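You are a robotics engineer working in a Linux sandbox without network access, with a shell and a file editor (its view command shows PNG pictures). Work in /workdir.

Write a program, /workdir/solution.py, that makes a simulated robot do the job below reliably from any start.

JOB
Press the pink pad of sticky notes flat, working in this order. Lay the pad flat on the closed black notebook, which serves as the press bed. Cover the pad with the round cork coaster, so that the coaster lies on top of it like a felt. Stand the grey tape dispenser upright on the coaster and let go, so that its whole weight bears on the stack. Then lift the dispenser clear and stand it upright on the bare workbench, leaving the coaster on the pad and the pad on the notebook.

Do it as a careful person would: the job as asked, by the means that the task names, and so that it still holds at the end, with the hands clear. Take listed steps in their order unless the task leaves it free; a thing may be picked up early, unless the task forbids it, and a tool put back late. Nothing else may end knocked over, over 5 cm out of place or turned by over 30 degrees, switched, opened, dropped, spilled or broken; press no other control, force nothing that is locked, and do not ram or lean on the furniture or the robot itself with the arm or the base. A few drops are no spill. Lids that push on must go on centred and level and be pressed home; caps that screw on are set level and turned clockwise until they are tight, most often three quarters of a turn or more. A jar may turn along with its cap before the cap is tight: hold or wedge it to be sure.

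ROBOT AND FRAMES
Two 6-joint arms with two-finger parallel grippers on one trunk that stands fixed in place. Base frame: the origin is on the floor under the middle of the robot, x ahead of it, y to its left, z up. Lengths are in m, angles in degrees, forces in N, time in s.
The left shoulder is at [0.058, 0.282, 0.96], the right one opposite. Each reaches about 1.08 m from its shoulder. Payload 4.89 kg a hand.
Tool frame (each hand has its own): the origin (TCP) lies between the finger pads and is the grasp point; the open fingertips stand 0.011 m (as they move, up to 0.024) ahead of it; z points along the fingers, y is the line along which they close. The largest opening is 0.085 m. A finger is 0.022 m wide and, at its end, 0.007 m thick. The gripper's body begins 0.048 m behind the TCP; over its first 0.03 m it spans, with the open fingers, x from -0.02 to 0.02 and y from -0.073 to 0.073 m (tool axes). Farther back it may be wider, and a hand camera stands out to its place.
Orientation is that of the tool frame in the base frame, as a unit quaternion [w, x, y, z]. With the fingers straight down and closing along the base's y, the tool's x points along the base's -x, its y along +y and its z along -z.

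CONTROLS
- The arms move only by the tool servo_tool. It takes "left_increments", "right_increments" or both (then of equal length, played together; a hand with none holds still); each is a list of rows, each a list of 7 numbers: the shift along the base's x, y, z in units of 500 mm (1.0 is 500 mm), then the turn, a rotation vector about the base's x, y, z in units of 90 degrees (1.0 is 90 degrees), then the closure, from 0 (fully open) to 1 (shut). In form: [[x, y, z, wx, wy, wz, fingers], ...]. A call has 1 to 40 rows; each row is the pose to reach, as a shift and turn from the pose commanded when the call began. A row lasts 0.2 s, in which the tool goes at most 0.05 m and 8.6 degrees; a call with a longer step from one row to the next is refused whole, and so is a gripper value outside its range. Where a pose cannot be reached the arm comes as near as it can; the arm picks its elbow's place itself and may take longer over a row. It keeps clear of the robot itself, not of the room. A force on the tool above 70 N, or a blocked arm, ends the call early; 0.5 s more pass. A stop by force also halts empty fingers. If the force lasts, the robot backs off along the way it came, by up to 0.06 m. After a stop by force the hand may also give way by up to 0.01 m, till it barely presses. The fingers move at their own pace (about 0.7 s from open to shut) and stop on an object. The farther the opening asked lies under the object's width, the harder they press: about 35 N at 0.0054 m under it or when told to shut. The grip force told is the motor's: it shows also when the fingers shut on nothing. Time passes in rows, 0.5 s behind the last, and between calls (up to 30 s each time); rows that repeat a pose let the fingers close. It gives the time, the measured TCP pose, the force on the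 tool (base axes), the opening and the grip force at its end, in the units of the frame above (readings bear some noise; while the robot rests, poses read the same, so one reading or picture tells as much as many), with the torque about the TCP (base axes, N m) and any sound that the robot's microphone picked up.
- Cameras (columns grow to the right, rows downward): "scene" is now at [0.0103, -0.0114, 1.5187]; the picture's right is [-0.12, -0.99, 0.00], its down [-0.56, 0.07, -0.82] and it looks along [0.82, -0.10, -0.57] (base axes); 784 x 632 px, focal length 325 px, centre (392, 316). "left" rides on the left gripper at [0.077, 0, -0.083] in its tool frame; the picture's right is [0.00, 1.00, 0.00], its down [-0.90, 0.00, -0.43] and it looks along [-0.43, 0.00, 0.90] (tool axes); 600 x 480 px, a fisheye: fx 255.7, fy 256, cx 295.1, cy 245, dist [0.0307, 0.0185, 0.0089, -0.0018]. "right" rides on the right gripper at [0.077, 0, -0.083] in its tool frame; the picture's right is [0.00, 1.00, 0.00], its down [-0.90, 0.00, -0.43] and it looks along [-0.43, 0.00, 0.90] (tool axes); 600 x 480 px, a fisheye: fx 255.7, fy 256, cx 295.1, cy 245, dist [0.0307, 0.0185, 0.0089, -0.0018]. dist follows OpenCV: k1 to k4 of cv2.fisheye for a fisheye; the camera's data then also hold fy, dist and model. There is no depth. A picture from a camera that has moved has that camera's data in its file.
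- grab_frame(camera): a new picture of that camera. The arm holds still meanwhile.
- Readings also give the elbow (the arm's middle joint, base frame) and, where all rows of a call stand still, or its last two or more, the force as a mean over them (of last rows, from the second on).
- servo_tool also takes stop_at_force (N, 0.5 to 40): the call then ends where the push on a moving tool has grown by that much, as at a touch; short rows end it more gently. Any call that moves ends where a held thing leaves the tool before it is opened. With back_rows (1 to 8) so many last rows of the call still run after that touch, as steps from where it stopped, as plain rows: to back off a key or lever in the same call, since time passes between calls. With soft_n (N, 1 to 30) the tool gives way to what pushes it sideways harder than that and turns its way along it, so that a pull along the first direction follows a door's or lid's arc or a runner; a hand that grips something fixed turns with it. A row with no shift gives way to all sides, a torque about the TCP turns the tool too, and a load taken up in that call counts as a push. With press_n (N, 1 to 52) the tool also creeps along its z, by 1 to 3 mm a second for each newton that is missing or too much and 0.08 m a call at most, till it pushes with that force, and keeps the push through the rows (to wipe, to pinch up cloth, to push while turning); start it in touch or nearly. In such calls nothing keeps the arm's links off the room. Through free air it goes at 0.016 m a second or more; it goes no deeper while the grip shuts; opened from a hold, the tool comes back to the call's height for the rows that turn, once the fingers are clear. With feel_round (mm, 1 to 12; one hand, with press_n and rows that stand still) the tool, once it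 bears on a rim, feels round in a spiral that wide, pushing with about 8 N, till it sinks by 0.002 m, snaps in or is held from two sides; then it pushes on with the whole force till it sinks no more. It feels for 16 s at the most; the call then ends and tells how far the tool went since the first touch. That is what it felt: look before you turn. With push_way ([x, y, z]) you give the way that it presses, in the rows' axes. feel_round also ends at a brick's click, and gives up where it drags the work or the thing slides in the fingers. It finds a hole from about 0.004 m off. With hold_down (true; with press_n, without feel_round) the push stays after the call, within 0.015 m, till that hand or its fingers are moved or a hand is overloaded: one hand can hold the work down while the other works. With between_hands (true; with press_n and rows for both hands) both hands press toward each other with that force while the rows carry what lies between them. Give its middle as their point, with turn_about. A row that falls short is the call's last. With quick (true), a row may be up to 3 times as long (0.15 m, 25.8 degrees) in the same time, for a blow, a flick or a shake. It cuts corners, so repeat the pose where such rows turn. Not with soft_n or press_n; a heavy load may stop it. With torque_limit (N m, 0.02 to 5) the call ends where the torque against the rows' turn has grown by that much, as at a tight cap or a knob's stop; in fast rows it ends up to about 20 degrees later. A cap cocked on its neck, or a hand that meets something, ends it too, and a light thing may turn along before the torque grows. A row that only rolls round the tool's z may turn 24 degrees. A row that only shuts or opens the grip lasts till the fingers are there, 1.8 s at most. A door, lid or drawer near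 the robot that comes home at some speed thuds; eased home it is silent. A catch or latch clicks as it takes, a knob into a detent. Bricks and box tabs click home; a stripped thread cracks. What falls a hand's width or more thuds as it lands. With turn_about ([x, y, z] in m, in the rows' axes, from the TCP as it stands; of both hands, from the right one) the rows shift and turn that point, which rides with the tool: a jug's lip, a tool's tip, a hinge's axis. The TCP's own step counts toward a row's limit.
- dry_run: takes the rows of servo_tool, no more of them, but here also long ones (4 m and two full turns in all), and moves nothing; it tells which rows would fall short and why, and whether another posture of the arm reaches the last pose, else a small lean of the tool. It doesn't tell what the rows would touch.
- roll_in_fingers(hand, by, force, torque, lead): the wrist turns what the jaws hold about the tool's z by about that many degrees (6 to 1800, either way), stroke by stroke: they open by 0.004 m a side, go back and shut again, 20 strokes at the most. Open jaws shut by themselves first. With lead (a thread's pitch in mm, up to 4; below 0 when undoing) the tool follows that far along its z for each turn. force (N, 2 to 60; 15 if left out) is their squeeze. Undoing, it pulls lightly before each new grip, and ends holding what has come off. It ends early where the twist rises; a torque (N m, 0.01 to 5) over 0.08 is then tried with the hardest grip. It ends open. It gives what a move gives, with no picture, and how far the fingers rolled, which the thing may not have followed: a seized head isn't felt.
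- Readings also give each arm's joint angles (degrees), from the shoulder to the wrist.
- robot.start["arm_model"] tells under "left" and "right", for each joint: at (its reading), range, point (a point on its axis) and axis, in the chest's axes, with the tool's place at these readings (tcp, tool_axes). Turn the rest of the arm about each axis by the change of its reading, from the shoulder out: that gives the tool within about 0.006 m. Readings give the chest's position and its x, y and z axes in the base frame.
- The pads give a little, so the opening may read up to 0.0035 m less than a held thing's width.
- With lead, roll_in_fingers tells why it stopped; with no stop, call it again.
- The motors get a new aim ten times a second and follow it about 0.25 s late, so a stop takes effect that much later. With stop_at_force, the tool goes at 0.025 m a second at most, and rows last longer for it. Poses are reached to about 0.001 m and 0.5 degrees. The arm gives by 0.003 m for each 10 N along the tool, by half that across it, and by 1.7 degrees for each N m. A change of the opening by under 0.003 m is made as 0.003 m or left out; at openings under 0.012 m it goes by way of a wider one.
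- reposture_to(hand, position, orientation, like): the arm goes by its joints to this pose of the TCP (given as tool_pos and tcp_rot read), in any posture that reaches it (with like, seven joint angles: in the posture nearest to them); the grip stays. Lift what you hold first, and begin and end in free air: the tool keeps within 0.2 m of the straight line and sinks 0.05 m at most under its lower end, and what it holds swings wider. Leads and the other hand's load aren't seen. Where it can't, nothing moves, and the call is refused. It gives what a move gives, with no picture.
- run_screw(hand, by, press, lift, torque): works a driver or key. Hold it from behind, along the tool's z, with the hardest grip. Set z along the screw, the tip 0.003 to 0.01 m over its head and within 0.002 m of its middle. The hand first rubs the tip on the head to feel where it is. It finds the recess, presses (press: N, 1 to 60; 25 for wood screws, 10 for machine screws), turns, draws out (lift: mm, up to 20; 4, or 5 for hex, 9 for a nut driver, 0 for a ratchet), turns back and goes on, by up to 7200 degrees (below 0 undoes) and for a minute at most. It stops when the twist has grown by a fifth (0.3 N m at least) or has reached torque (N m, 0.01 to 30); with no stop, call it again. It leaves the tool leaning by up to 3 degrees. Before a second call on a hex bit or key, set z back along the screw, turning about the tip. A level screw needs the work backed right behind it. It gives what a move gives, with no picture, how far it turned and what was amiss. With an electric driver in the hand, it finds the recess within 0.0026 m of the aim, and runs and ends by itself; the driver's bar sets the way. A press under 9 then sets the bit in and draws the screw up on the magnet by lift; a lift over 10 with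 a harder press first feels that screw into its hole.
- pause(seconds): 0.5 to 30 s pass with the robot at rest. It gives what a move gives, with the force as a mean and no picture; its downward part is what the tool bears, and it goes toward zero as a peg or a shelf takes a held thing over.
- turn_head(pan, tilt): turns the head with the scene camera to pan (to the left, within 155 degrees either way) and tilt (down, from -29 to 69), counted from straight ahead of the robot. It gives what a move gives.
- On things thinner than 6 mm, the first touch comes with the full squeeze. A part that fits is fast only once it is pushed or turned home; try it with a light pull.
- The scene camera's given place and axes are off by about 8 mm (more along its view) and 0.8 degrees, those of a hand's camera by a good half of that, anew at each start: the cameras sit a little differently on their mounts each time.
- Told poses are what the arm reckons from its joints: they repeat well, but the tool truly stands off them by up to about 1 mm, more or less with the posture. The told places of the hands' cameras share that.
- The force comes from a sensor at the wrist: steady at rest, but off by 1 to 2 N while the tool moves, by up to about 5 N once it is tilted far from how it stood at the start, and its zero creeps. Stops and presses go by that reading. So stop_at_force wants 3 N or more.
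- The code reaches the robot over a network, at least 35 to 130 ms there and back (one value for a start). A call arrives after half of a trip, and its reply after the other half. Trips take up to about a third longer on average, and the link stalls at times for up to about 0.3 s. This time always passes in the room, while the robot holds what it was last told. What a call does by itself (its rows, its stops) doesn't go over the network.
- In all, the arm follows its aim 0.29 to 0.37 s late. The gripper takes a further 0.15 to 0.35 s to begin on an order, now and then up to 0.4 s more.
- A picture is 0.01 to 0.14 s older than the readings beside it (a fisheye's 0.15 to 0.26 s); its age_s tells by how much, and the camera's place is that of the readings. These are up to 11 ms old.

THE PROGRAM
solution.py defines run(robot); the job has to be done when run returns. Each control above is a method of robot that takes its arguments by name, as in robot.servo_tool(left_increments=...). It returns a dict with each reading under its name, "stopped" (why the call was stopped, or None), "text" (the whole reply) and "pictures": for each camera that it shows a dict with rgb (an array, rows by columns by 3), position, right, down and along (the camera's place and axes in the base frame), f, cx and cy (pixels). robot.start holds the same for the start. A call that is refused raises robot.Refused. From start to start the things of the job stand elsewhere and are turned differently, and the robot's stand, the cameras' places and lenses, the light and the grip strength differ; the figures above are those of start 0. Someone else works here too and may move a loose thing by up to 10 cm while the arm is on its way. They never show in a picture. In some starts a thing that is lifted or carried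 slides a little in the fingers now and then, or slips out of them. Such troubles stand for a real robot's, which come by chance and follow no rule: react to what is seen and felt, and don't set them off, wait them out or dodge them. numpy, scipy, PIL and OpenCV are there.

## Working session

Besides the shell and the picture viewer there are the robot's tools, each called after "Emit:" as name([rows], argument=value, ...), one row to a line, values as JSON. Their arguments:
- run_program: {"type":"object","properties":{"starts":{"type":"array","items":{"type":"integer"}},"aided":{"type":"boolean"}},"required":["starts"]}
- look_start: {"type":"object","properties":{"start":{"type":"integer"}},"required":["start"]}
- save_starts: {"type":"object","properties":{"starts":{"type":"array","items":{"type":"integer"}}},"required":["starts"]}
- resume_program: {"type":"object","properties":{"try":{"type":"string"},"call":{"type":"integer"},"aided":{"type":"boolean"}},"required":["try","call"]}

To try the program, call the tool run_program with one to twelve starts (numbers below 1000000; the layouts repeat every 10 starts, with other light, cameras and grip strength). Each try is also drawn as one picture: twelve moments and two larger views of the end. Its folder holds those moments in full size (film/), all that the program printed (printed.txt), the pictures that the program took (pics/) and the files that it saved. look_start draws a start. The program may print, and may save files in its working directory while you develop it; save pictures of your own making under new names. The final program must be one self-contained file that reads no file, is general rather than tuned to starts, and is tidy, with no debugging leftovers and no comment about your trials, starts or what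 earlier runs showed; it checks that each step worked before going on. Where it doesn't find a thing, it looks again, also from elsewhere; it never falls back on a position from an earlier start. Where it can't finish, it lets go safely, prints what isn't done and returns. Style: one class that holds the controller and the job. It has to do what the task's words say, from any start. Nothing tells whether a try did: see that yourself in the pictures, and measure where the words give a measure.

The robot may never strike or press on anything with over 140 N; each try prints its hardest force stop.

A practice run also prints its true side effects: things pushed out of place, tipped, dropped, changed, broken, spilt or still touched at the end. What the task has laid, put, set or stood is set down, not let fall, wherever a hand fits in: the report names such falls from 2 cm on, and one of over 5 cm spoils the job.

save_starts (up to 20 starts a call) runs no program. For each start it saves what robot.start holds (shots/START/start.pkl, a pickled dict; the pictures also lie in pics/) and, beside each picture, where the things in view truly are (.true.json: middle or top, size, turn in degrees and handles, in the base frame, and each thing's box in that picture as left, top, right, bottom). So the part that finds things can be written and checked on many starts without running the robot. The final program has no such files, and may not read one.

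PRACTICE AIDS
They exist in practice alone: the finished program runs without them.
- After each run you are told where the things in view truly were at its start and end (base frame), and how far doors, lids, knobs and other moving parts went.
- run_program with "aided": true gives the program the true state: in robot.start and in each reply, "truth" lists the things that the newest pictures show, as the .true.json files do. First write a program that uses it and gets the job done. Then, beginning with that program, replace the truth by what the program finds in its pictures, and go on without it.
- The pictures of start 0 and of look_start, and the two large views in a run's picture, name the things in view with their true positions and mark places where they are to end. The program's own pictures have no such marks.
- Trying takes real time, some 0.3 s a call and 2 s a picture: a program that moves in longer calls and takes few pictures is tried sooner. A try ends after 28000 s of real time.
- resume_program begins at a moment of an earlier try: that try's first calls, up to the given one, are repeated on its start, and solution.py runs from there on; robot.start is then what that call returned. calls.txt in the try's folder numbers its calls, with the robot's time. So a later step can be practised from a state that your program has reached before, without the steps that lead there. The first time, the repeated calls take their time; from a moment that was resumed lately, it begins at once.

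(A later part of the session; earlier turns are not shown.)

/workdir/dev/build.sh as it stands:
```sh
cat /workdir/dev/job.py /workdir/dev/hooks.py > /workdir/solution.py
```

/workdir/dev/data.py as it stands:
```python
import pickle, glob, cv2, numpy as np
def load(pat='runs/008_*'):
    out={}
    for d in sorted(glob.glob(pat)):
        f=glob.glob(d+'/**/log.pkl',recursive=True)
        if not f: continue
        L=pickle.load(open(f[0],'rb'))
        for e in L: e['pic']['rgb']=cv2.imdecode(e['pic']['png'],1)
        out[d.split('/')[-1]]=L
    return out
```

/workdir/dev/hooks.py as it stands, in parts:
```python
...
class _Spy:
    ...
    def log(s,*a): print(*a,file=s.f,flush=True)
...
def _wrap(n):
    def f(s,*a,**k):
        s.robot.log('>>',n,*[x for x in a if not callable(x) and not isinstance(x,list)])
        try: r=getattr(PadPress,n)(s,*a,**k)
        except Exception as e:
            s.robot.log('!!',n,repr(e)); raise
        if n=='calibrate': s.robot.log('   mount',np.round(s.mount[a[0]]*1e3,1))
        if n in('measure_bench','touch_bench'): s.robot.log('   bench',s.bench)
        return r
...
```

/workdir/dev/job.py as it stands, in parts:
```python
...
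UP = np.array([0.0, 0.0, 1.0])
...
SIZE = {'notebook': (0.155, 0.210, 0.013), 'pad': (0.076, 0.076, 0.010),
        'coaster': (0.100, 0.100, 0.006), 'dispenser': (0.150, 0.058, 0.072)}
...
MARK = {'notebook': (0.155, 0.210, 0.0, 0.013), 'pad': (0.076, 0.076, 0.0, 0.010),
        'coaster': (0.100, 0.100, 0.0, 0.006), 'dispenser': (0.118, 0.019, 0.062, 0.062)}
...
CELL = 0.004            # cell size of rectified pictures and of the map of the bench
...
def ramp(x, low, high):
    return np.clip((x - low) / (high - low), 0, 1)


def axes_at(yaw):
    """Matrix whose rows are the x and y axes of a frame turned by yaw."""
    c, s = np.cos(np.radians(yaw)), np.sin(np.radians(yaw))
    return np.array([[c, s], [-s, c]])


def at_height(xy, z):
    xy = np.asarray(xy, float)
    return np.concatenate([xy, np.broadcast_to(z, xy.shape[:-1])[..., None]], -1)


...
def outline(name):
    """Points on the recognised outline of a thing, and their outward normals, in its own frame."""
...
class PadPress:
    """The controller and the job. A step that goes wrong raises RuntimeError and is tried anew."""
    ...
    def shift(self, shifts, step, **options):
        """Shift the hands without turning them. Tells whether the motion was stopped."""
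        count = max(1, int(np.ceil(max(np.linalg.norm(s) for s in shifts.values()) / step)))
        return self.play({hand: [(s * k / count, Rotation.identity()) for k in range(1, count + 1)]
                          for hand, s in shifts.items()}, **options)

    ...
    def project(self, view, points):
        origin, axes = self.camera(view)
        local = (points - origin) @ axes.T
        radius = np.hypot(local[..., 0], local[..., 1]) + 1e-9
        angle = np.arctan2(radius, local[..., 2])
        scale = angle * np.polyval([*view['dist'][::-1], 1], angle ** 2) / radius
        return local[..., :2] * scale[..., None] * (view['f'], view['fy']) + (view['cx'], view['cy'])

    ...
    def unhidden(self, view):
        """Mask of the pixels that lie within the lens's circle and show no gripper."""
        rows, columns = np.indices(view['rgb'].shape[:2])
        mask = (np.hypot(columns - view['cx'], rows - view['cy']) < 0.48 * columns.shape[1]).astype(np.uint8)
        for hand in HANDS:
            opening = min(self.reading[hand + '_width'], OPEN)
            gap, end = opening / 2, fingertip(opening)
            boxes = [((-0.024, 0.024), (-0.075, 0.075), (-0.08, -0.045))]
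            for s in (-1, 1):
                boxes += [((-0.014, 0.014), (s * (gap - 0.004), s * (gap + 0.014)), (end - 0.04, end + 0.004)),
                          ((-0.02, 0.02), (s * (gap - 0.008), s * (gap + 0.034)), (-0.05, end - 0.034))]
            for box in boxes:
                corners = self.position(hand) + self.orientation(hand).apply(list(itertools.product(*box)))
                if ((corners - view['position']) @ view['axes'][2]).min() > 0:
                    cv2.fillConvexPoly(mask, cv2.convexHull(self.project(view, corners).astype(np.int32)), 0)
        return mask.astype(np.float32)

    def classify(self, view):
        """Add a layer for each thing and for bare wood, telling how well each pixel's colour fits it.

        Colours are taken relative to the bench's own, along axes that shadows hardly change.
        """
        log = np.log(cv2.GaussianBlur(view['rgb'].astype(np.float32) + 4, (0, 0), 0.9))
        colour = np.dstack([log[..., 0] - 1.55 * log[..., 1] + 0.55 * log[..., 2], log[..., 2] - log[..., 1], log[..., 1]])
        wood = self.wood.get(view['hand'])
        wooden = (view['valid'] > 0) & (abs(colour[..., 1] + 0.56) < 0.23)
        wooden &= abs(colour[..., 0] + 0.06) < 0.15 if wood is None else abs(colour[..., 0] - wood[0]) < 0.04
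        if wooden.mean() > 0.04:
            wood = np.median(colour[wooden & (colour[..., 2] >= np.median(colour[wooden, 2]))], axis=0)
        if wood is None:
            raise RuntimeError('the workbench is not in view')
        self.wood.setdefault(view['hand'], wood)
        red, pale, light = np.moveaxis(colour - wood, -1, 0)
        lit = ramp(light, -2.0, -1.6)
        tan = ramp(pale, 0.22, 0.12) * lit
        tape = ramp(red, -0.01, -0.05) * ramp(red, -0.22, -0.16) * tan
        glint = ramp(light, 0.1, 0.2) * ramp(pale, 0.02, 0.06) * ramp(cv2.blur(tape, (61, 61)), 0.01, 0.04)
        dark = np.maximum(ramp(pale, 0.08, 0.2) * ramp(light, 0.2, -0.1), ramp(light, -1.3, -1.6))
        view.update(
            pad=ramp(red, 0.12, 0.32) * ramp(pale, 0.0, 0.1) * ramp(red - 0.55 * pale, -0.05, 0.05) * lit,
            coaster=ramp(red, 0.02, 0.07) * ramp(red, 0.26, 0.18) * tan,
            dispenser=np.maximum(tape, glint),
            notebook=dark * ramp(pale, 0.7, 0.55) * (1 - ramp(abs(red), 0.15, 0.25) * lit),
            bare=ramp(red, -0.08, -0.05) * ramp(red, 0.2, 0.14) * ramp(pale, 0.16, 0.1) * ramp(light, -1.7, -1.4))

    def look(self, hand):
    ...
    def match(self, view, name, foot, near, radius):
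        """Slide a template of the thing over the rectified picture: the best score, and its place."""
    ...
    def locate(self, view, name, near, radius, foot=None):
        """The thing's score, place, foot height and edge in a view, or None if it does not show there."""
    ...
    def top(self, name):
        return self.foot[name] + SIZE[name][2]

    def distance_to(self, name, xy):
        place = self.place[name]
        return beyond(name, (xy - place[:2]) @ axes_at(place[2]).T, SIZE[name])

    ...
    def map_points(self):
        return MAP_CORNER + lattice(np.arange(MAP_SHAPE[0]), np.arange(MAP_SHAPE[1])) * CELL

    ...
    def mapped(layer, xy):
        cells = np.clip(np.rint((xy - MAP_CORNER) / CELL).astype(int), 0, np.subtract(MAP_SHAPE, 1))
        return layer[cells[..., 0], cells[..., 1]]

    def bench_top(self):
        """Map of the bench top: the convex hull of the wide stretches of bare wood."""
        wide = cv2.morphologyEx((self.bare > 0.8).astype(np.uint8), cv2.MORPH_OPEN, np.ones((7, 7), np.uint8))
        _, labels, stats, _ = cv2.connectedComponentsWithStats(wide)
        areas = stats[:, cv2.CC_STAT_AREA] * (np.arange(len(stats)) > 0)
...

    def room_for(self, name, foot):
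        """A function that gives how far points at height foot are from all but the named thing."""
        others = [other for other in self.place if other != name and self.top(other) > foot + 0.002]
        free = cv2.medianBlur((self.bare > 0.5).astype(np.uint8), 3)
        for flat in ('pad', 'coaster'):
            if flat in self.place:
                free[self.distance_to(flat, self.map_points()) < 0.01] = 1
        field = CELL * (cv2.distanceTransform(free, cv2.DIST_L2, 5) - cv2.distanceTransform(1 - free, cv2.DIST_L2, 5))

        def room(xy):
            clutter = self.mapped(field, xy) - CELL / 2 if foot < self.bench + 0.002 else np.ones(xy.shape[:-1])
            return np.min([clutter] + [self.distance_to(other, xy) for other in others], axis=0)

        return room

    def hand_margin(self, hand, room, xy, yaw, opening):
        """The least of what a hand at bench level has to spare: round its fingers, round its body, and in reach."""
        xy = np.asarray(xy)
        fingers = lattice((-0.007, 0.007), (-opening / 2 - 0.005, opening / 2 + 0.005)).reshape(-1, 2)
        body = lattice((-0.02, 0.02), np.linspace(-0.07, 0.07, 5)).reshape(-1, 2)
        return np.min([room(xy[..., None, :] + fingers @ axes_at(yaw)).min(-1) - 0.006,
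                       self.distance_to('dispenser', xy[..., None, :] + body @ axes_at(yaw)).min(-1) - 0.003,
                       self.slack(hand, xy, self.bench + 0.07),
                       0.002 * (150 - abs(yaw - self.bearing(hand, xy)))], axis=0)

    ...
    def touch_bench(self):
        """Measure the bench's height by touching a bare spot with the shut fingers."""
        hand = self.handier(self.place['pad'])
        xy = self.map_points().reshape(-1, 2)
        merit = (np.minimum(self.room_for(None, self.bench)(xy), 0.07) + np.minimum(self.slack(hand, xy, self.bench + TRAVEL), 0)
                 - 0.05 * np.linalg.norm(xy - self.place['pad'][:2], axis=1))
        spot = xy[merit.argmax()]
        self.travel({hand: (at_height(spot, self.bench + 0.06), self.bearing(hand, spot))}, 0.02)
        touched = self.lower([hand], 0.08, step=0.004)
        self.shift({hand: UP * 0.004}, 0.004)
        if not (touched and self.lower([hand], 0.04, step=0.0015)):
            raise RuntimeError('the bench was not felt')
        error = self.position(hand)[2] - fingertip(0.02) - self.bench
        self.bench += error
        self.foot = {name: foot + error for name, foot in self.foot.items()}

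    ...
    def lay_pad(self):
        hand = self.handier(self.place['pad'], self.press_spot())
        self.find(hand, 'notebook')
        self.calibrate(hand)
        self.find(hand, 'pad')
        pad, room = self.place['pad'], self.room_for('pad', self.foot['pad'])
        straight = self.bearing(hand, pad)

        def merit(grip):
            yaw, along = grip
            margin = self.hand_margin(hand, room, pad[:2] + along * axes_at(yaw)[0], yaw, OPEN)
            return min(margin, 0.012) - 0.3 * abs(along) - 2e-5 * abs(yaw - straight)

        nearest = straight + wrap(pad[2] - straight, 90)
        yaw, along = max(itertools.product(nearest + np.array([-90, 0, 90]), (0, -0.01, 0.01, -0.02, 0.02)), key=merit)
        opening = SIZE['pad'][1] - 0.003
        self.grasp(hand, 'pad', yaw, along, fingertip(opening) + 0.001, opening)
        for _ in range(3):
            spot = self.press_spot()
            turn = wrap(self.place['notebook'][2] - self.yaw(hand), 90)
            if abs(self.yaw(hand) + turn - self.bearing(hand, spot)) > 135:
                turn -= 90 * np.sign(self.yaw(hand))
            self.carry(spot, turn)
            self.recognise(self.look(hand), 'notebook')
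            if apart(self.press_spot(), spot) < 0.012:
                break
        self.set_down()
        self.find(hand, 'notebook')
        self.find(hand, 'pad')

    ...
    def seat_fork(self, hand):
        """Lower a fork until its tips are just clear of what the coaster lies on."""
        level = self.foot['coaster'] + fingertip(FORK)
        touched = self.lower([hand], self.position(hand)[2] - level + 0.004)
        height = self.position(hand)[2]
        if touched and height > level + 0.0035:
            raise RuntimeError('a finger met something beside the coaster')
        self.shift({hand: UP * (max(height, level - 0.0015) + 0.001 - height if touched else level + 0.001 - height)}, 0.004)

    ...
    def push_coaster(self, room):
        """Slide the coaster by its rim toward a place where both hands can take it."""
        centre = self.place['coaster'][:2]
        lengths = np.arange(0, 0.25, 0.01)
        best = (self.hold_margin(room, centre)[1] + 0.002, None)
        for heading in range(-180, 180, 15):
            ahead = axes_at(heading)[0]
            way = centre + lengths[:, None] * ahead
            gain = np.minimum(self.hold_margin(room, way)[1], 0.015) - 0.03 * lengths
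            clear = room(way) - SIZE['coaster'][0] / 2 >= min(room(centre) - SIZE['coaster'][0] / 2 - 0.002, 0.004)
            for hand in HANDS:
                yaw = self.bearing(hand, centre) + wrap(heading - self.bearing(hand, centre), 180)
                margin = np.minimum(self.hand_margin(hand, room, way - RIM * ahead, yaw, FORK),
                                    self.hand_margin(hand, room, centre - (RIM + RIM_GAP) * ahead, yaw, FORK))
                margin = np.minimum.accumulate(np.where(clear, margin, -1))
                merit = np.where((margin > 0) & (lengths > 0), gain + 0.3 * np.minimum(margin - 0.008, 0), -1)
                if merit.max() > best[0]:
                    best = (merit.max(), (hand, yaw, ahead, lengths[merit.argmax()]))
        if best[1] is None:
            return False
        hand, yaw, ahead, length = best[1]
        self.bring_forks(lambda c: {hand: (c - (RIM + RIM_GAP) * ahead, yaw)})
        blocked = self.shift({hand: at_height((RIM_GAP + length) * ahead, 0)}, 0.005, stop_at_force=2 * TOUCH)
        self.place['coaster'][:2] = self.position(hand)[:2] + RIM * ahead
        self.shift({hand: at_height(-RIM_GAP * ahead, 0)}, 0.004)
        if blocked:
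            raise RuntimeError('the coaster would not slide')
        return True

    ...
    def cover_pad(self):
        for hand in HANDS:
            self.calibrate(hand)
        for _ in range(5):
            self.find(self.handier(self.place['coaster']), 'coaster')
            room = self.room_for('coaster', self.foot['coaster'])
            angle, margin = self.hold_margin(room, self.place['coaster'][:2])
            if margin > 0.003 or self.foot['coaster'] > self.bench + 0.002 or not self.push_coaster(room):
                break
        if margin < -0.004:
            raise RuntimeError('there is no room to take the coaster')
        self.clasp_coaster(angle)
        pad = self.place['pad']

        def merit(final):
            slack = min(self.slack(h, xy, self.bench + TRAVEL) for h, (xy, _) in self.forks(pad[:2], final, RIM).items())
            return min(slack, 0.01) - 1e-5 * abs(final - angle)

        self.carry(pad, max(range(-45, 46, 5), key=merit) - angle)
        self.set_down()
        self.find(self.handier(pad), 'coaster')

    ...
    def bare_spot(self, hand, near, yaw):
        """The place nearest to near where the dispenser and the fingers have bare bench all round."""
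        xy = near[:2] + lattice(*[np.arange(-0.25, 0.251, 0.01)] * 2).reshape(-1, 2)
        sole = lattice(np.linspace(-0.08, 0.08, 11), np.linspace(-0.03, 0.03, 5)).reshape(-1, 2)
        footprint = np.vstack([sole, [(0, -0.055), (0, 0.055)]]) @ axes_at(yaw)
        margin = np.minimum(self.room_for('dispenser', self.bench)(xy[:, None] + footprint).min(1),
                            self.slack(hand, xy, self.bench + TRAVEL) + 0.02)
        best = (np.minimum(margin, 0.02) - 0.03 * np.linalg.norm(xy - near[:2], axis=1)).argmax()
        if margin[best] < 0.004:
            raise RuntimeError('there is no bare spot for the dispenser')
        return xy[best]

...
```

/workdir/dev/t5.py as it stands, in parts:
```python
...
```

View /workdir/dev/a.png

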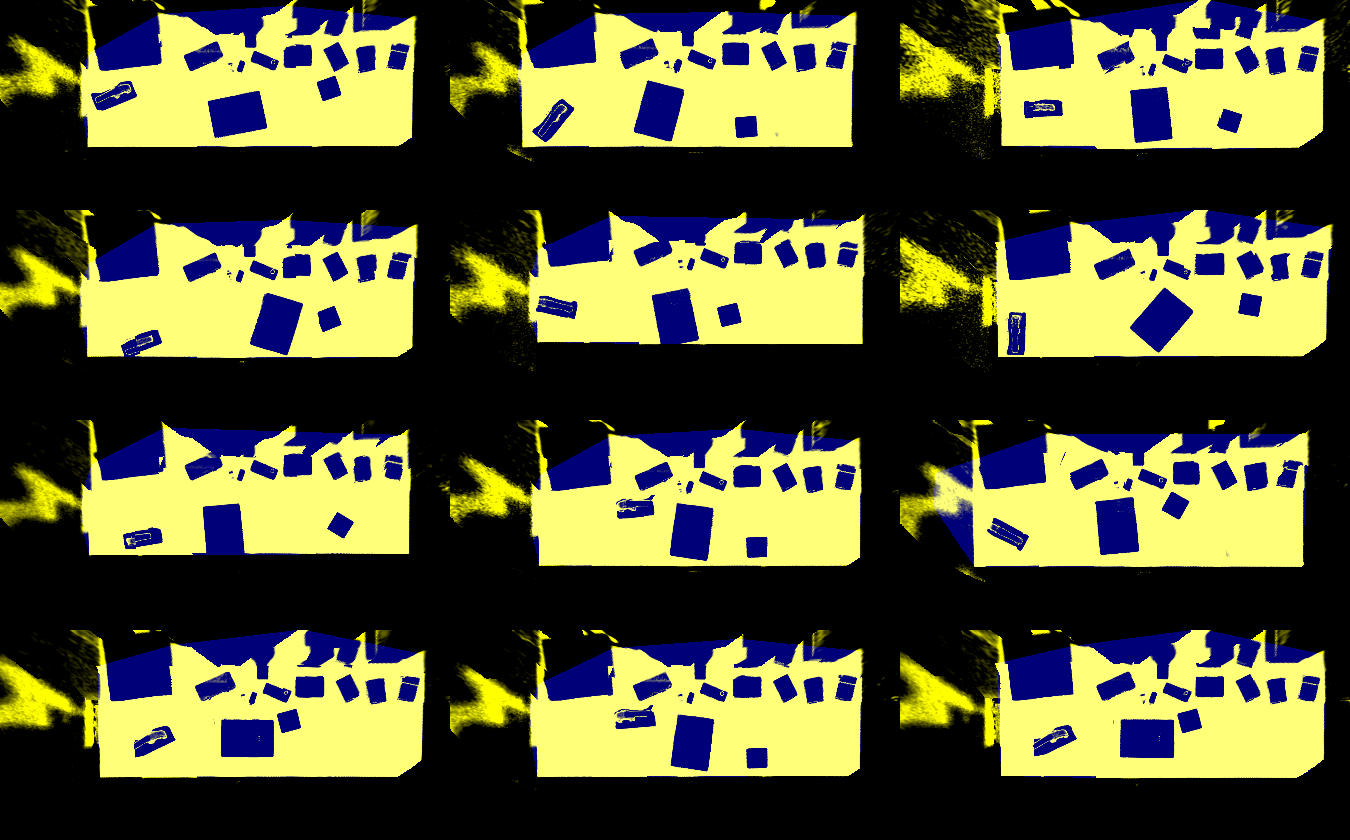

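```bash
cd /workdir; python3 - <<'E'
s=open('dev/job.py').read()
s=s.replace("ramp(red, 0.2, 0.14) * ramp(pale, 0.16, 0.1) * ramp(light, -1.7, -1.4))","ramp(red, 0.2, 0.14) * ramp(pale - 0.12 * light, 0.19, 0.13) * lit)")
open('dev/job.py','w').write(s)
E
python3 dev/t5.py >/dev/null; sh dev/build.sh
```

```text
(no output)
```

View /workdir/dev/a.png

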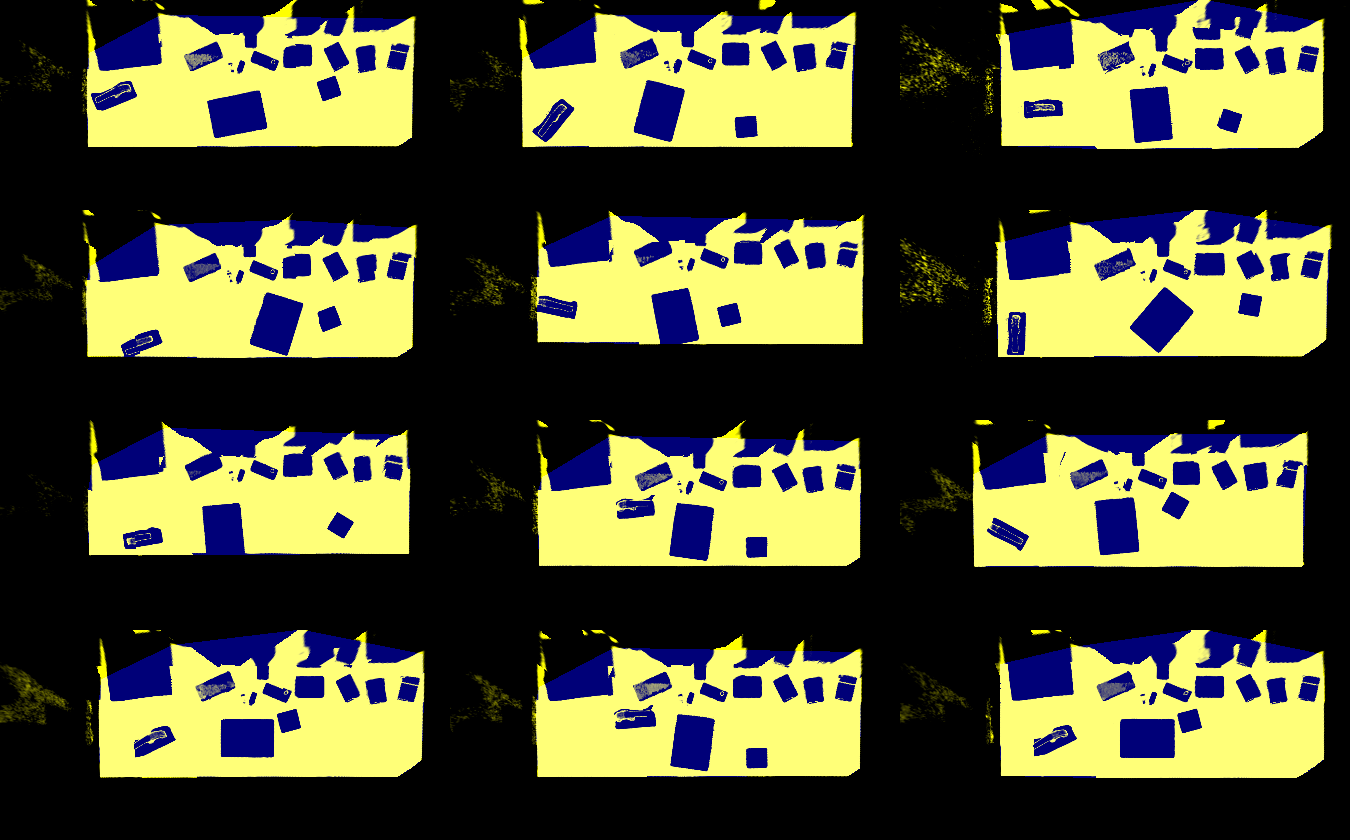

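Emit:
run_program(starts=[0], aided=true)

```text
start 0: the program ran to its end; ended at 137 s after 86 calls; force stops 0; side effects: none; picture: runs/009_start0/film.png
truly, at the start (base frame, m): sticky notes middle [0.831, -0.413, 0.765], turned 109.0 degrees; notebook middle [0.727, -0.048, 0.766], turned 11.0 degrees; coaster middle [0.679, 0.202, 0.763], turned 73.0 degrees; tape dispenser middle [0.8, 0.433, 0.796], turned -67.0 degrees; plywood workbench top [0.97, -0.1, 0.76], turned 180.0 degrees
truly, at the end (base frame, m): sticky notes middle [0.727, -0.049, 0.778], turned 101.0 degrees; notebook middle [0.727, -0.048, 0.766], turned 11.0 degrees; coaster middle [0.66, 0.11, 0.763], turned 75.0 degrees; tape dispenser middle [0.8, 0.433, 0.796], turned -67.0 degrees; plywood workbench top [0.97, -0.1, 0.76], turned 180.0 degrees; orange memory stick middle [0.922, -0.023, 0.764], turned -76.0 degrees; teal memory stick middle [0.914, -0.06, 0.764], turned -108.0 degrees; mobile phone middle [0.965, 0.087, 0.764], turned -156.0 degrees; remote power key middle [0.957, -0.127, 0.771], slid to -0.0 (shut 0.0, open 0.002); light strip remote middle [0.94, -0.155, 0.765], turned 180.0 degrees; remote colour key middle [0.945, -0.157, 0.771], slid to -0.0 (shut 0.0, open 0.002); remote dim key middle [0.932, -0.188, 0.771], slid to -0.0 (shut 0.0, open 0.002); sponge middle [1.1, 0.055, 0.776]
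truly, parts that move: copier power key slides from 0 (shut) to 2 (open) mm: -0 at the start, -0 to -0 on the way, -0 at the end; copier copy key slides from 0 (shut) to 2 (open) mm: -0 at the start, -0 to -0 on the way, -0 at the end; remote dim key slides from 0 (shut) to 2 (open) mm: -0 at the start, -0 to -0 on the way, -0 at the end; remote colour key slides from 0 (shut) to 2 (open) mm: -0 at the start, -0 to -0 on the way, -0 at the end; remote power key slides from 0 (shut) to 2 (open) mm: -0 at the start, -0 to -0 on the way, -0 at the end
While trying to cover the pad with the coaster: the coaster has been moved.
While trying to cover the pad with the coaster: there is no room to take the coaster.
While trying to cover the pad with the coaster: there is no room to take the coaster.
While trying to cover the pad with the coaster: there is no room to take the coaster.
While trying to cover the pad with the coaster: there is no room to take the coaster.
While trying to cover the pad with the coaster: there is no room to take the coaster.
While trying to cover the pad with the coaster: there is no room to take the coaster.
While trying to cover the pad with the coaster: there is no room to take the coaster.
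While trying to cover the pad with the coaster: there is no room to take the coaster.
While trying to cover the pad with the coaster: there is no room to take the coaster.
While trying to cover the pad with the coaster: there is no room to take the coaster.
While trying to cover the pad with the coaster: there is no room to take the coaster.
While trying to cover the pad with the coaster: there is no room to take the coaster.
While trying to cover the pad with the coaster: there is no room to take the coaster.
Not done: cover the pad with the coaster; stand the dispenser on the coaster; stand the dispenser on the bare bench.
```

```bash
cd /workdir; head -120 runs/009_start0/log.txt | cut -c1-190; ls runs/009_start0/pics/*.png | tail -3
```

```text
  1 3s servo l11 [0.7796, 0.3804, 1.0778] F[0.4, 0.0, -0.2] w0.0853 g0.0 r11 [0.7801, -0.3999, 1.0781] F[-0.2, 0.6, 0.1] w0.0853 g0.1  
  2 pic left
  3 pic right
  4 6s servo l9 [0.7802, 0.12, 1.0783] F[0.1, 0.4, 0.1] w0.0853 g0.0 r9 [0.7798, -0.14, 1.0778] F[0.0, 0.1, 0.7] w0.0853 g0.0  
  5 pic left
  6 pic right
>> measure_bench
   bench 0.7659999999999998
      see notebook [ 0.73  -0.056 14.63 ] foot 0.766 score 0.94 n 36 err 2.6 -8.2 3.6
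      see notebook [ 0.726 -0.043 11.538] foot 0.766 score 0.95 n 72 err -0.9 5.4 0.5
      see notebook [ 0.726 -0.05  11.759] foot 0.766 score 0.96 n 70 err -0.7 -1.7 0.8
      see pad [ 0.83  -0.414 18.347] foot 0.766 score 1.00 n 72 err -1.0 -1.5 -0.7
      see pad [ 0.829 -0.416 18.017] foot 0.766 score 0.99 n 72 err -2.2 -2.8 -1.0
      see coaster [ 0.678  0.208 -0.002] foot 0.766 score 0.94 n 71 err -0.7 5.6 0.0
      see coaster [ 0.678  0.201 -0.   ] foot 0.766 score 0.98 n 72 err -0.7 -1.0 -0.0
      see coaster [0.681 0.203 0.   ] foot 0.766 score 0.98 n 72 err 1.8 0.7 0.0
      see dispenser [  0.796   0.437 115.281] foot 0.766 score 0.89 n 65 err -4.1 3.7 2.3
      see dispenser [ 0.957 -0.626 79.761] foot 0.766 score 0.60 n 24 err 157.3 -1058.9 -33.2
      see dispenser [  0.801   0.429 118.743] foot 0.766 score 0.70 n 48 err 1.1 -4.4 5.7
>> touch_bench
  7 11s servo l15 [0.5003, 0.4998, 0.9868] F[0.5, -0.2, -0.1] w0.0853 g0.1  
  8 14s servo r11 [0.7263, -0.444, 0.9161] F[-0.7, -0.1, 0.7] w0.0201 g0.0  
  9 16s servo r6 [0.7257, -0.444, 0.8264] F[-0.4, 0.5, 1.0] w0.0201 g0.1  
 10 19s servo r20 [0.726, -0.4443, 0.7847] F[0.1, 0.1, 1.1] w0.0201 g0.0  stopped in row 13 (right hand): TOUCH; t
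 11 20s servo r1 [0.7256, -0.4443, 0.7887] F[-0.3, 0.0, -0.5] w0.0201 g0.1  
 12 21s servo r27 [0.7261, -0.4443, 0.7848] F[-1.1, 0.5, 1.1] w0.0201 g0.1  stopped in row 5 (right hand): TOUCH; th
   bench 0.7598780139137785
>> lay_pad
 13 23s servo r6 [0.7256, -0.4441, 0.9097] F[-0.7, 0.2, -0.2] w0.0201 g0.0  
 14 26s servo r13 [0.7786, -0.0202, 0.9503] F[0.2, 0.1, 0.7] w0.0853 g0.0  
 15 pic right
      see notebook [ 0.728 -0.05  11.001] foot 0.760 score 0.98 n 72 err 0.9 -1.5 0.0
>> calibrate right
 16 31s servo r18 [0.8297, -0.4147, 0.92] F[-0.4, 0.1, 0.5] w0.0853 g0.1  
 17 pic right
      see pad [ 0.832 -0.413 18.221] foot 0.760 score 1.00 n 72 err 1.4 0.3 -0.8
 18 35s servo r14 [0.9032, -0.412, 0.9497] F[-0.5, 0.5, 0.7] w0.0853 g0.1  
 19 pic right
      see pad [ 0.83  -0.414 18.08 ] foot 0.760 score 1.00 n 72 err -1.4 -0.5 -0.9
 20 38s servo r14 [0.8317, -0.3836, 0.9103] F[-0.3, 0.3, 0.2] w0.0853 g0.1  
 21 40s servo r3 [0.8317, -0.3836, 0.8891] F[-0.8, 0.4, 0.3] w0.0853 g0.0  
 22 pic right
      see pad [ 0.832 -0.415 17.444] foot 0.760 score 1.00 n 72 err 0.9 -2.2 -1.6
   mount [-0.5  0.1  7.2 -1.  -1.4 -0.6]
 23 41s servo r1 [0.8315, -0.3837, 0.9101] F[-0.2, 0.3, -0.1] w0.0853 g0.1  
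 24 44s servo r14 [0.8923, -0.4131, 0.9503] F[-0.4, 0.4, 0.3] w0.0853 g0.0  
 25 pic right
      see pad [ 0.832 -0.414 18.283] foot 0.760 score 1.00 n 72 err 1.3 -0.5 -0.7
>> grasp right pad 18.283308052104434 0 0.0166189300593787 0.073
 26 46s servo r5 [0.8322, -0.4136, 0.9096] F[0.2, 0.2, 0.7] w0.0853 g0.1  
 27 48s servo r7 [0.8327, -0.4135, 0.7999] F[0.0, 0.6, 0.7] w0.0853 g0.0  
 28 pic right
      see pad [ 0.832 -0.414 18.338] foot 0.760 score 1.00 n 54 err 1.0 -0.5 -0.7
 29 50s servo r3 [0.8318, -0.4136, 0.8001] F[0.1, 0.4, 0.9] w0.0853 g0.0  
 30 52s servo r6 [0.8317, -0.4134, 0.7768] F[-0.3, 0.7, 0.4] w0.0853 g0.1  
 31 54s servo r4 [0.8317, -0.4134, 0.7768] F[-0.2, 0.6, 0.6] w0.0762 g20.5 T[-0.06, -0.03, 0.0] 
>> carry [ 0.72787352 -0.04953599] -7.64079427419702
 32 55s servo r3 [0.8316, -0.4136, 0.7914] F[-0.3, -0.2, -0.5] w0.0762 g20.8 T[0.03, -0.02, 0.0] 
      TRUTH sticky notes [0.831, -0.414, 0.78] 109.0 tilt 0
 33 61s servo r27 [0.7277, -0.0492, 0.7983] F[0.0, 0.1, -0.2] w0.0762 g20.4 T[0.01, -0.01, 0.0] 
      TRUTH sticky notes [0.727, -0.05, 0.787] 101.0 tilt 0
 34 pic right
      see notebook [ 0.732 -0.046  9.639] foot 0.760 score 0.78 n 40 err 4.7 1.7 -1.4
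>> set_down
 35 64s servo r9 [0.7279, -0.0489, 0.7899] F[-0.6, 0.2, 1.4] w0.0762 g21.2 T[0.01, -0.1, 0.01] stopped in row 7 (right hand): TOUCH; th
      TRUTH sticky notes [0.727, -0.049, 0.778] 101.0 tilt 0
 36 66s servo r4 [0.7279, -0.0489, 0.7899] F[-0.8, 0.3, 0.7] w0.0853 g0.1  
 37 67s servo r5 [0.7278, -0.0491, 0.9095] F[-0.3, 0.5, 0.4] w0.0853 g0.0  
 38 69s servo r5 [0.7836, -0.0168, 0.9501] F[-0.7, 0.4, 0.1] w0.0853 g0.1  
 39 pic right
      see notebook [ 0.729 -0.049 11.512] foot 0.760 score 0.95 n 71 err 1.9 -0.9 0.5
 40 71s servo r3 [0.781, -0.0208, 0.9502] F[-0.3, 0.9, 0.0] w0.0853 g0.0  
 41 pic right
      see pad [ 0.729 -0.049 10.863] foot 0.773 score 1.00 n 72 err 1.5 -0.2 -0.1
>> cover_pad
>> calibrate left
 42 75s servo r16 [0.4995, -0.4996, 0.9794] F[-0.5, 0.1, 0.5] w0.0853 g0.1  
 43 79s servo l19 [0.7281, -0.0495, 0.92] F[-0.1, 0.6, 0.4] w0.0853 g0.1  
 44 pic left
      see pad [ 0.732 -0.046 10.817] foot 0.773 score 1.00 n 72 err 5.3 2.7 -0.2
 45 83s servo l14 [0.7804, -0.0793, 0.9497] F[-0.1, 0.2, 0.0] w0.0853 g0.1  
 46 pic left
      see pad [ 0.726 -0.046 10.751] foot 0.773 score 1.00 n 72 err -0.8 3.4 -0.2
 47 86s servo l14 [0.7456, -0.0226, 0.9099] F[0.0, 0.1, -0.1] w0.0853 g0.0  
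 48 88s servo l3 [0.7452, -0.0226, 0.8899] F[0.2, 0.2, -0.1] w0.0853 g0.0  
 49 pic left
      see pad [ 0.725 -0.053 10.7  ] foot 0.773 score 1.00 n 72 err -2.4 -3.5 -0.3
   mount [-1.5  4.5  3.1 -2.3 -0.7  3.2]
>> calibrate right
   mount [-0.5  0.1  7.2 -1.  -1.4 -0.6]
 50 89s servo l1 [0.7448, -0.0223, 0.9096] F[0.0, 0.5, -0.1] w0.0853 g0.0  
 51 92s servo l12 [0.7349, 0.181, 0.9504] F[-0.1, -0.3, -0.1] w0.0853 g0.0  
 52 pic left
      see coaster [ 0.681  0.201 -0.   ] foot 0.760 score 0.98 n 72 err 1.7 -1.4 -0.0
>> clasp_coaster 0
 53 97s servo l19 [0.6808, 0.263, 0.9095] F[0.0, 0.1, -0.3] w0.0853 g0.1 r19 [0.6803, 0.1375, 0.9098] F[-0.3, -0.4, 0.6] w0.0853 g0.0  
 54 99s servo l7 [0.6807, 0.2631, 0.8061] F[0.2, -0.1, -0.3] w0.0853 g0.0 r7 [0.6809, 0.1381, 0.8065] F[0.0, 0.5, 0.5] w0.0853 g0.0  
      TRUTH coaster [0.66, 0.11, 0.763] 75.0 tilt 0
 55 pic left
      MISS coaster 0.07 [0.657 0.285 0.   ]
!! clasp_coaster RuntimeError('the coaster has been moved')
!! cover_pad RuntimeError('the coaster has been moved')
>> recover
 56 101s servo l5 [0.6806, 0.2629, 0.9096] F[0.1, -0.4, -0.2] w0.0853 g0.0 r5 [0.6812, 0.138, 0.9099] F[0.3, 0.1, -0.2] w0.0853 g0.1  
>> cover_pad
>> calibrate left
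   mount [-1.5  4.5  3.1 -2.3 -0.7  3.2]
>> calibrate right
   mount [-0.5  0.1  7.2 -1.  -1.4 -0.6]
 57 105s servo r19 [0.4999, -0.4999, 0.9795] F[0.0, 0.7, 0.4] w0.0853 g0.1  
 58 108s servo l12 [0.7372, 0.1807, 0.9501] F[-0.6, 0.2, -0.4] w0.0853 g0.2  
 59 pic left
      see coaster [0.662 0.11  0.002] foot 0.760 score 0.86 n 69 err 2.2 -0.2 -0.0
 60 111s servo l9 [0.7136, 0.1425, 0.9499] F[-0.1, -0.1, 0.0] w0.0853 g0.1  
 61 pic left
      see coaster [0.662 0.109 0.001] foot 0.760 score 0.92 n 72 err 1.7 -1.2 -0.0
>> push_coaster
!! cover_pad RuntimeError('there is no room to take the coaster')
>> recover
>> cover_pad
runs/009_start0/pics/099_left.png
runs/009_start0/pics/102_left.png
runs/009_start0/pics/104_left.png
```

View /workdir/runs/009_start0/pics/104_left.png

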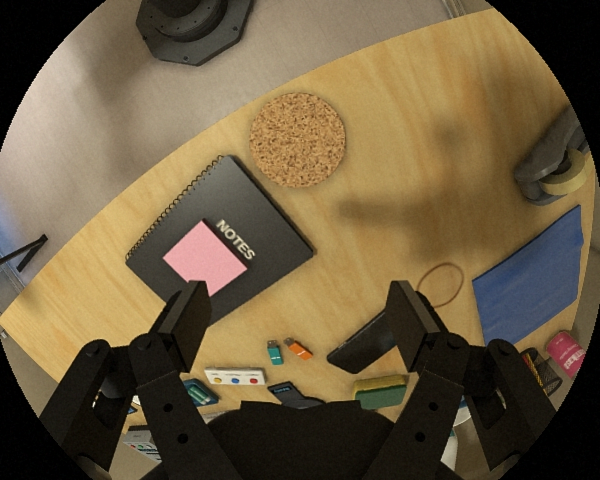

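```bash
cd /workdir; python3 - <<'E'
s=open('dev/job.py').read()
s=s.replace("ramp(pale - 0.12 * light, 0.19, 0.13) * lit)","ramp(pale - 0.12 * light, 0.19, 0.13) * ramp(light, -1.6, -1.3))")
a=s.index("    def room_for(self, name, foot):"); b=s.index("    def hand_margin(")
s=s[:a]+'''    def room_for(self, name, overhang=False):
        """A function that gives how far points level with the named thing are from everything else.

        The bench's front edge is a limit too, unless overhang is allowed.
        """
        foot = self.foot.get(name, self.bench)
        others = [other for other in self.place if other != name and self.top(other) > foot + 0.002]
        free, bench = cv2.medianBlur((self.bare > 0.5).astype(np.uint8), 3), self.bench_top()
        for known in self.place:
            free[self.distance_to(known, self.map_points()) < 0.01] = 1
        free *= bench
        if overhang:
            free[(np.cumsum(bench, axis=0) < 2) & bench.any(axis=0)] = 1
        field = CELL * (cv2.distanceTransform(free, cv2.DIST_L2, 5) - cv2.distanceTransform(1 - free, cv2.DIST_L2, 5))

        def room(xy):
            clutter = self.mapped(field, xy) - CELL / 2 if foot < self.bench + 0.002 else np.ones(xy.shape[:-1])
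            return np.min([clutter] + [self.distance_to(other, xy) for other in others], axis=0)

        return room

'''+s[b:]
s=s.replace("self.room_for(None, self.bench)(xy)","self.room_for(None)(xy)")
s=s.replace("self.room_for('pad', self.foot['pad'])","self.room_for('pad', overhang=True)")
s=s.replace("self.room_for('coaster', self.foot['coaster'])","self.room_for('coaster', overhang=True)")
s=s.replace("""        margin = np.minimum(self.room_for('dispenser', self.bench)(xy[:, None] + footprint).min(1),""","""        margin = np.minimum(self.room_for('dispenser', foot=self.bench)(xy[:, None] + footprint).min(1),""")
s=s.replace("def room_for(self, name, overhang=False):","def room_for(self, name, overhang=False, foot=None):")
s=s.replace("foot = self.foot.get(name, self.bench)\n        others","foot = self.foot.get(name, self.bench) if foot is None else foot\n        others")
s=s.replace("""            clear = room(way) - SIZE['coaster'][0] / 2 >= min(room(centre) - SIZE['coaster'][0] / 2 - 0.002, 0.004)
""","""            clear = berth(way) >= min(berth(centre) - 0.002, SIZE['coaster'][0] / 2 + 0.004)
""")
s=s.replace("""        centre = self.place['coaster'][:2]
        lengths""","""        centre, berth = self.place['coaster'][:2], self.room_for('coaster')
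        lengths""")
s=s.replace("""        self.shift({hand: UP * (max(height, level - 0.0015) + 0.001 - height if touched else level + 0.001 - height)}, 0.004)""","""        seat = max(height, level - 0.0015) + 0.001 if touched else level + 0.002
        self.shift({hand: UP * (seat - height)}, 0.004)""")
open('dev/job.py','w').write(s)
s=open('dev/hooks.py').read()
s=s.replace("""        s.robot.log('>>',n,""","""        if n=='calibrate' and a[0] in s.calibrated: return
        s.robot.log('>>',n,""")
open('dev/hooks.py','w').write(s)
E
sh dev/build.sh
```

```text
(no output)
```

Emit:
run_program(starts=[0], aided=true)

```text
start 0: the program ran to its end; ended at 317 s after 148 calls; force stops 0; side effects: none; picture: runs/010_start0/film.png
truly, at the start (base frame, m): sticky notes middle [0.831, -0.413, 0.765], turned 109.0 degrees; notebook middle [0.727, -0.048, 0.766], turned 11.0 degrees; coaster middle [0.679, 0.202, 0.763], turned 73.0 degrees; tape dispenser middle [0.8, 0.433, 0.796], turned -67.0 degrees; plywood workbench top [0.97, -0.1, 0.76], turned 180.0 degrees
truly, at the end (base frame, m): sticky notes middle [0.726, -0.05, 0.778], turned 101.0 degrees; notebook middle [0.727, -0.048, 0.766], turned 11.0 degrees; coaster middle [0.679, 0.202, 0.763], turned 73.0 degrees; tape dispenser middle [0.8, 0.433, 0.796], turned -67.0 degrees; plywood workbench top [0.97, -0.1, 0.76], turned 180.0 degrees; mobile phone middle [0.965, 0.087, 0.764], turned -156.0 degrees; orange memory stick middle [0.922, -0.023, 0.764], turned -76.0 degrees; teal memory stick middle [0.914, -0.06, 0.764], turned -108.0 degrees; remote power key middle [0.957, -0.127, 0.771], slid to -0.0 (shut 0.0, open 0.002); microfibre cloth middle [1.043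, 0.395, 0.763], its own corners [[1.149, 0.53, 0.763], [0.911, 0.501, 0.763], [0.936, 0.26, 0.764], [1.179, 0.288, 0.764]], 100% lying open; light strip remote middle [0.94, -0.155, 0.765], turned 180.0 degrees; remote colour key middle [0.945, -0.157, 0.771], slid to -0.0 (shut 0.0, open 0.002)
truly, parts that move: copier power key slides from 0 (shut) to 2 (open) mm: -0 at the start, -0 to -0 on the way, -0 at the end; copier copy key slides from 0 (shut) to 2 (open) mm: -0 at the start, -0 to -0 on the way, -0 at the end; remote dim key slides from 0 (shut) to 2 (open) mm: -0 at the start, -0 to -0 on the way, -0 at the end; remote colour key slides from 0 (shut) to 2 (open) mm: -0 at the start, -0 to -0 on the way, -0 at the end; remote power key slides from 0 (shut) to 2 (open) mm: -0 at the start, -0 to -0 on the way, -0 at the end
While trying to cover the pad with the coaster: the coaster has been moved.
While trying to cover the pad with the coaster: the coaster has been moved.
While trying to cover the pad with the coaster: the coaster has been moved.
While trying to cover the pad with the coaster: the coaster has been moved.
While trying to cover the pad with the coaster: the coaster has been moved.
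While trying to cover the pad with the coaster: the coaster has been moved.
While trying to cover the pad with the coaster: the coaster has been moved.
While trying to cover the pad with the coaster: the coaster has been moved.
While trying to cover the pad with the coaster: the coaster has been moved.
While trying to cover the pad with the coaster: the coaster has been moved.
While trying to cover the pad with the coaster: the coaster has been moved.
While trying to cover the pad with the coaster: the coaster has been moved.
While trying to cover the pad with the coaster: the coaster has been moved.
While trying to cover the pad with the coaster: the coaster has been moved.
Not done: cover the pad with the coaster; stand the dispenser on the coaster; stand the dispenser on the bare bench.
```

```bash
cd /workdir; grep -n -A8 "clasp_coaster" runs/010_start0/log.txt | head -24 | cut -c1-190; cat > dev/t7.py <<'E'
import sys,time,ast,glob; sys.path.insert(0,'dev')
import pickle
from job import *
class R: pass
def restore(run,n):
    L=pickle.load(open(glob.glob(f'runs/{run}')[0]+'/log.pkl','rb'))
    r=R(); r.start=pickle.load(open('shots/0/start.pkl','rb')); j=PadPress(r)
    for e in L:
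        if e['n']>n: break
        e['pic']['rgb']=cv2.imdecode(e['pic']['png'],1)
        j.reading=e['reading']; j.mount=e['mount']; j.bench=e['bench'] or .76; j.place=e['place']; j.foot=e['foot']; j.held=e['held']
        r.grab_frame=lambda camera:{'pictures':{camera:e['pic']}}
        v=j.look(e['hand']); last=e
    return j,v,last
if __name__=='__main__':
  ims=[]
  for run,i,n in ast.literal_eval(sys.argv[1]):
    j,v,e=restore(run,i)
    c=np.zeros(v['rgb'].shape,np.float32)
    for m,col in (('pad',(255,0,255)),('coaster',(0,128,255)),('dispenser',(0,255,0)),('notebook',(255,100,0)),('bare',(70,70,70))): c+=v[m][...,None]*np.array(col,np.float32)
    c*=(0.4+0.6*v['valid'])[...,None]
    rgb=v['rgb'][:,:,::-1].copy(); x=j.locate(v,n,j.place[n],.16)
    print(run,i,j.match(v,n,j.foot[n],j.place[n],.16),x and (x['place'],len(x['edge']['z'])))
    if x:
        for q in j.project(v,at_height(x['place'][:2]+outline(n)[0]@axes_at(x['place'][2]),x['foot']+MARK[n][3])): cv2.circle(rgb,tuple(q.round().astype(int)),1,(0,0,255),-1)
    ims.append(np.vstack([rgb,np.clip(c,0,255).astype(np.uint8)]))
  cv2.imwrite('dev/a.png',np.hstack(ims))
E
python3 dev/t7.py "[('010_start0',55,'coaster'),('010_start0',34,'notebook')]"
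```

```text
93:>> clasp_coaster 0
94- 53 97s servo l19 [0.6807, 0.2634, 0.9098] F[0.2, 0.1, -0.4] w0.0853 g0.0 r19 [0.6801, 0.1384, 0.91] F[-0.2, 0.2, 0.1] w0.0853 g0.0  
95- 54 100s servo l7 [0.6808, 0.2632, 0.806] F[-0.1, 0.1, -0.1] w0.0853 g0.0 r7 [0.6814, 0.138, 0.8058] F[-0.7, 0.1, 1.0] w0.0853 g0.1  
96- 55 pic left
97-      MISS coaster 0.34 [0.649 0.229 0.   ]
98:!! clasp_coaster RuntimeError('the coaster has been moved')
99-!! cover_pad RuntimeError('the coaster has been moved')
100->> recover
101- 56 101s servo l5 [0.6806, 0.2631, 0.9095] F[-0.6, 0.1, -0.7] w0.0853 g0.0 r5 [0.6813, 0.1379, 0.9099] F[-0.3, 0.0, -0.1] w0.0853 g0.1  
102->> cover_pad
103- 57 106s servo r19 [0.4995, -0.5001, 0.9797] F[-0.3, 0.4, 0.1] w0.0853 g0.0  
104- 58 109s servo l12 [0.7375, 0.1803, 0.9506] F[-0.2, 0.0, -0.4] w0.0853 g0.1  
105- 59 pic left
106-      see coaster [ 0.681  0.201 -0.003] foot 0.760 score 0.98 n 72 err 2.2 -1.2 0.0
107:>> clasp_coaster 0
108- 60 114s servo l19 [0.6814, 0.2638, 0.9095] F[-0.2, -0.4, -0.4] w0.0853 g0.1 r19 [0.6814, 0.1382, 0.9098] F[-0.3, 0.2, 0.6] w0.0853 g0.1  
109- 61 116s servo l7 [0.6813, 0.2637, 0.8057] F[0.4, 0.6, -0.2] w0.0853 g0.1 r7 [0.6815, 0.1383, 0.8063] F[-0.4, -0.1, 0.0] w0.0853 g0.1  
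110- 62 pic left
111-      MISS coaster 0.35 [0.649 0.229 0.   ]
112:!! clasp_coaster RuntimeError('the coaster has been moved')
113-!! cover_pad RuntimeError('the coaster has been moved')
114->> recover
115- 63 118s servo l5 [0.6811, 0.2638, 0.9102] F[-0.5, 0.0, -0.5] w0.0853 g0.1 r5 [0.6813, 0.1384, 0.9098] F[-0.8, 0.4, -0.1] w0.0853 g0.0  
116->> cover_pad
010_start0 55 (0.33708956837654114, array([0.64890963, 0.22871289, 0.        ])) None
010_start0 34 (0.7815667390823364, array([ 0.71936429, -0.04969932, 12.        ])) (array([ 0.73145592, -0.04714766,  9.73289227]), 42)
```

View /workdir/dev/a.png

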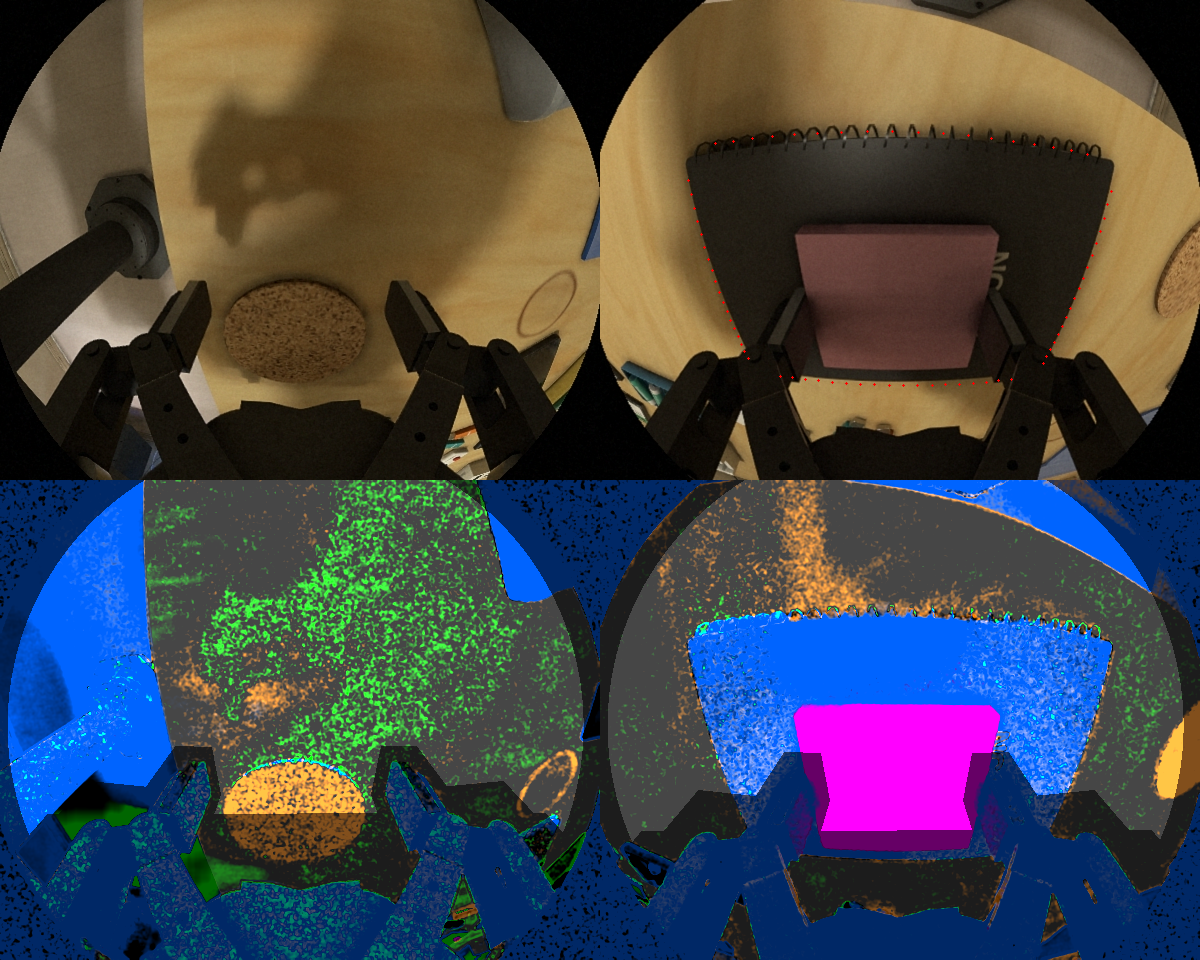

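```bash
cd /workdir; python3 - <<'E'
s=open('dev/job.py').read()
s=s.replace("boxes = [((-0.024, 0.024), (-0.075, 0.075), (-0.08, -0.045))]","boxes = [((-0.021, 0.021), (y - 0.015, y + 0.015), (-0.08, -0.047)) for y in np.linspace(-0.06, 0.06, 5)]")
s=s.replace("""        log = np.log(cv2.GaussianBlur(view['rgb'].astype(np.float32) + 4, (0, 0), 0.9))
""","""        blur = 1.0 if self.bench is None else np.clip(0.28 / (view['position'][2] - self.bench), 1.0, 2.0)
        log = np.log(cv2.GaussianBlur(view['rgb'].astype(np.float32) + 4, (0, 0), blur))
""")
open('dev/job.py','w').write(s)
E
sh dev/build.sh; python3 dev/t7.py "[('010_start0',55,'coaster'),('010_start0',34,'notebook'),('010_start0',28,'pad')]"
```

```text
010_start0 55 (0.751842737197876, array([0.68090963, 0.20471289, 0.        ])) (array([0.67886621, 0.19826138, 0.01458114]), 38)
010_start0 34 (0.8218249678611755, array([ 0.72736429, -0.04569932, 12.        ])) (array([ 0.73207202, -0.05024508,  9.23292649]), 37)
010_start0 28 (1.000000238418579, array([ 0.83198653, -0.41379917, 18.        ])) (array([ 0.8319645 , -0.41381277, 18.36201527]), 52)
```

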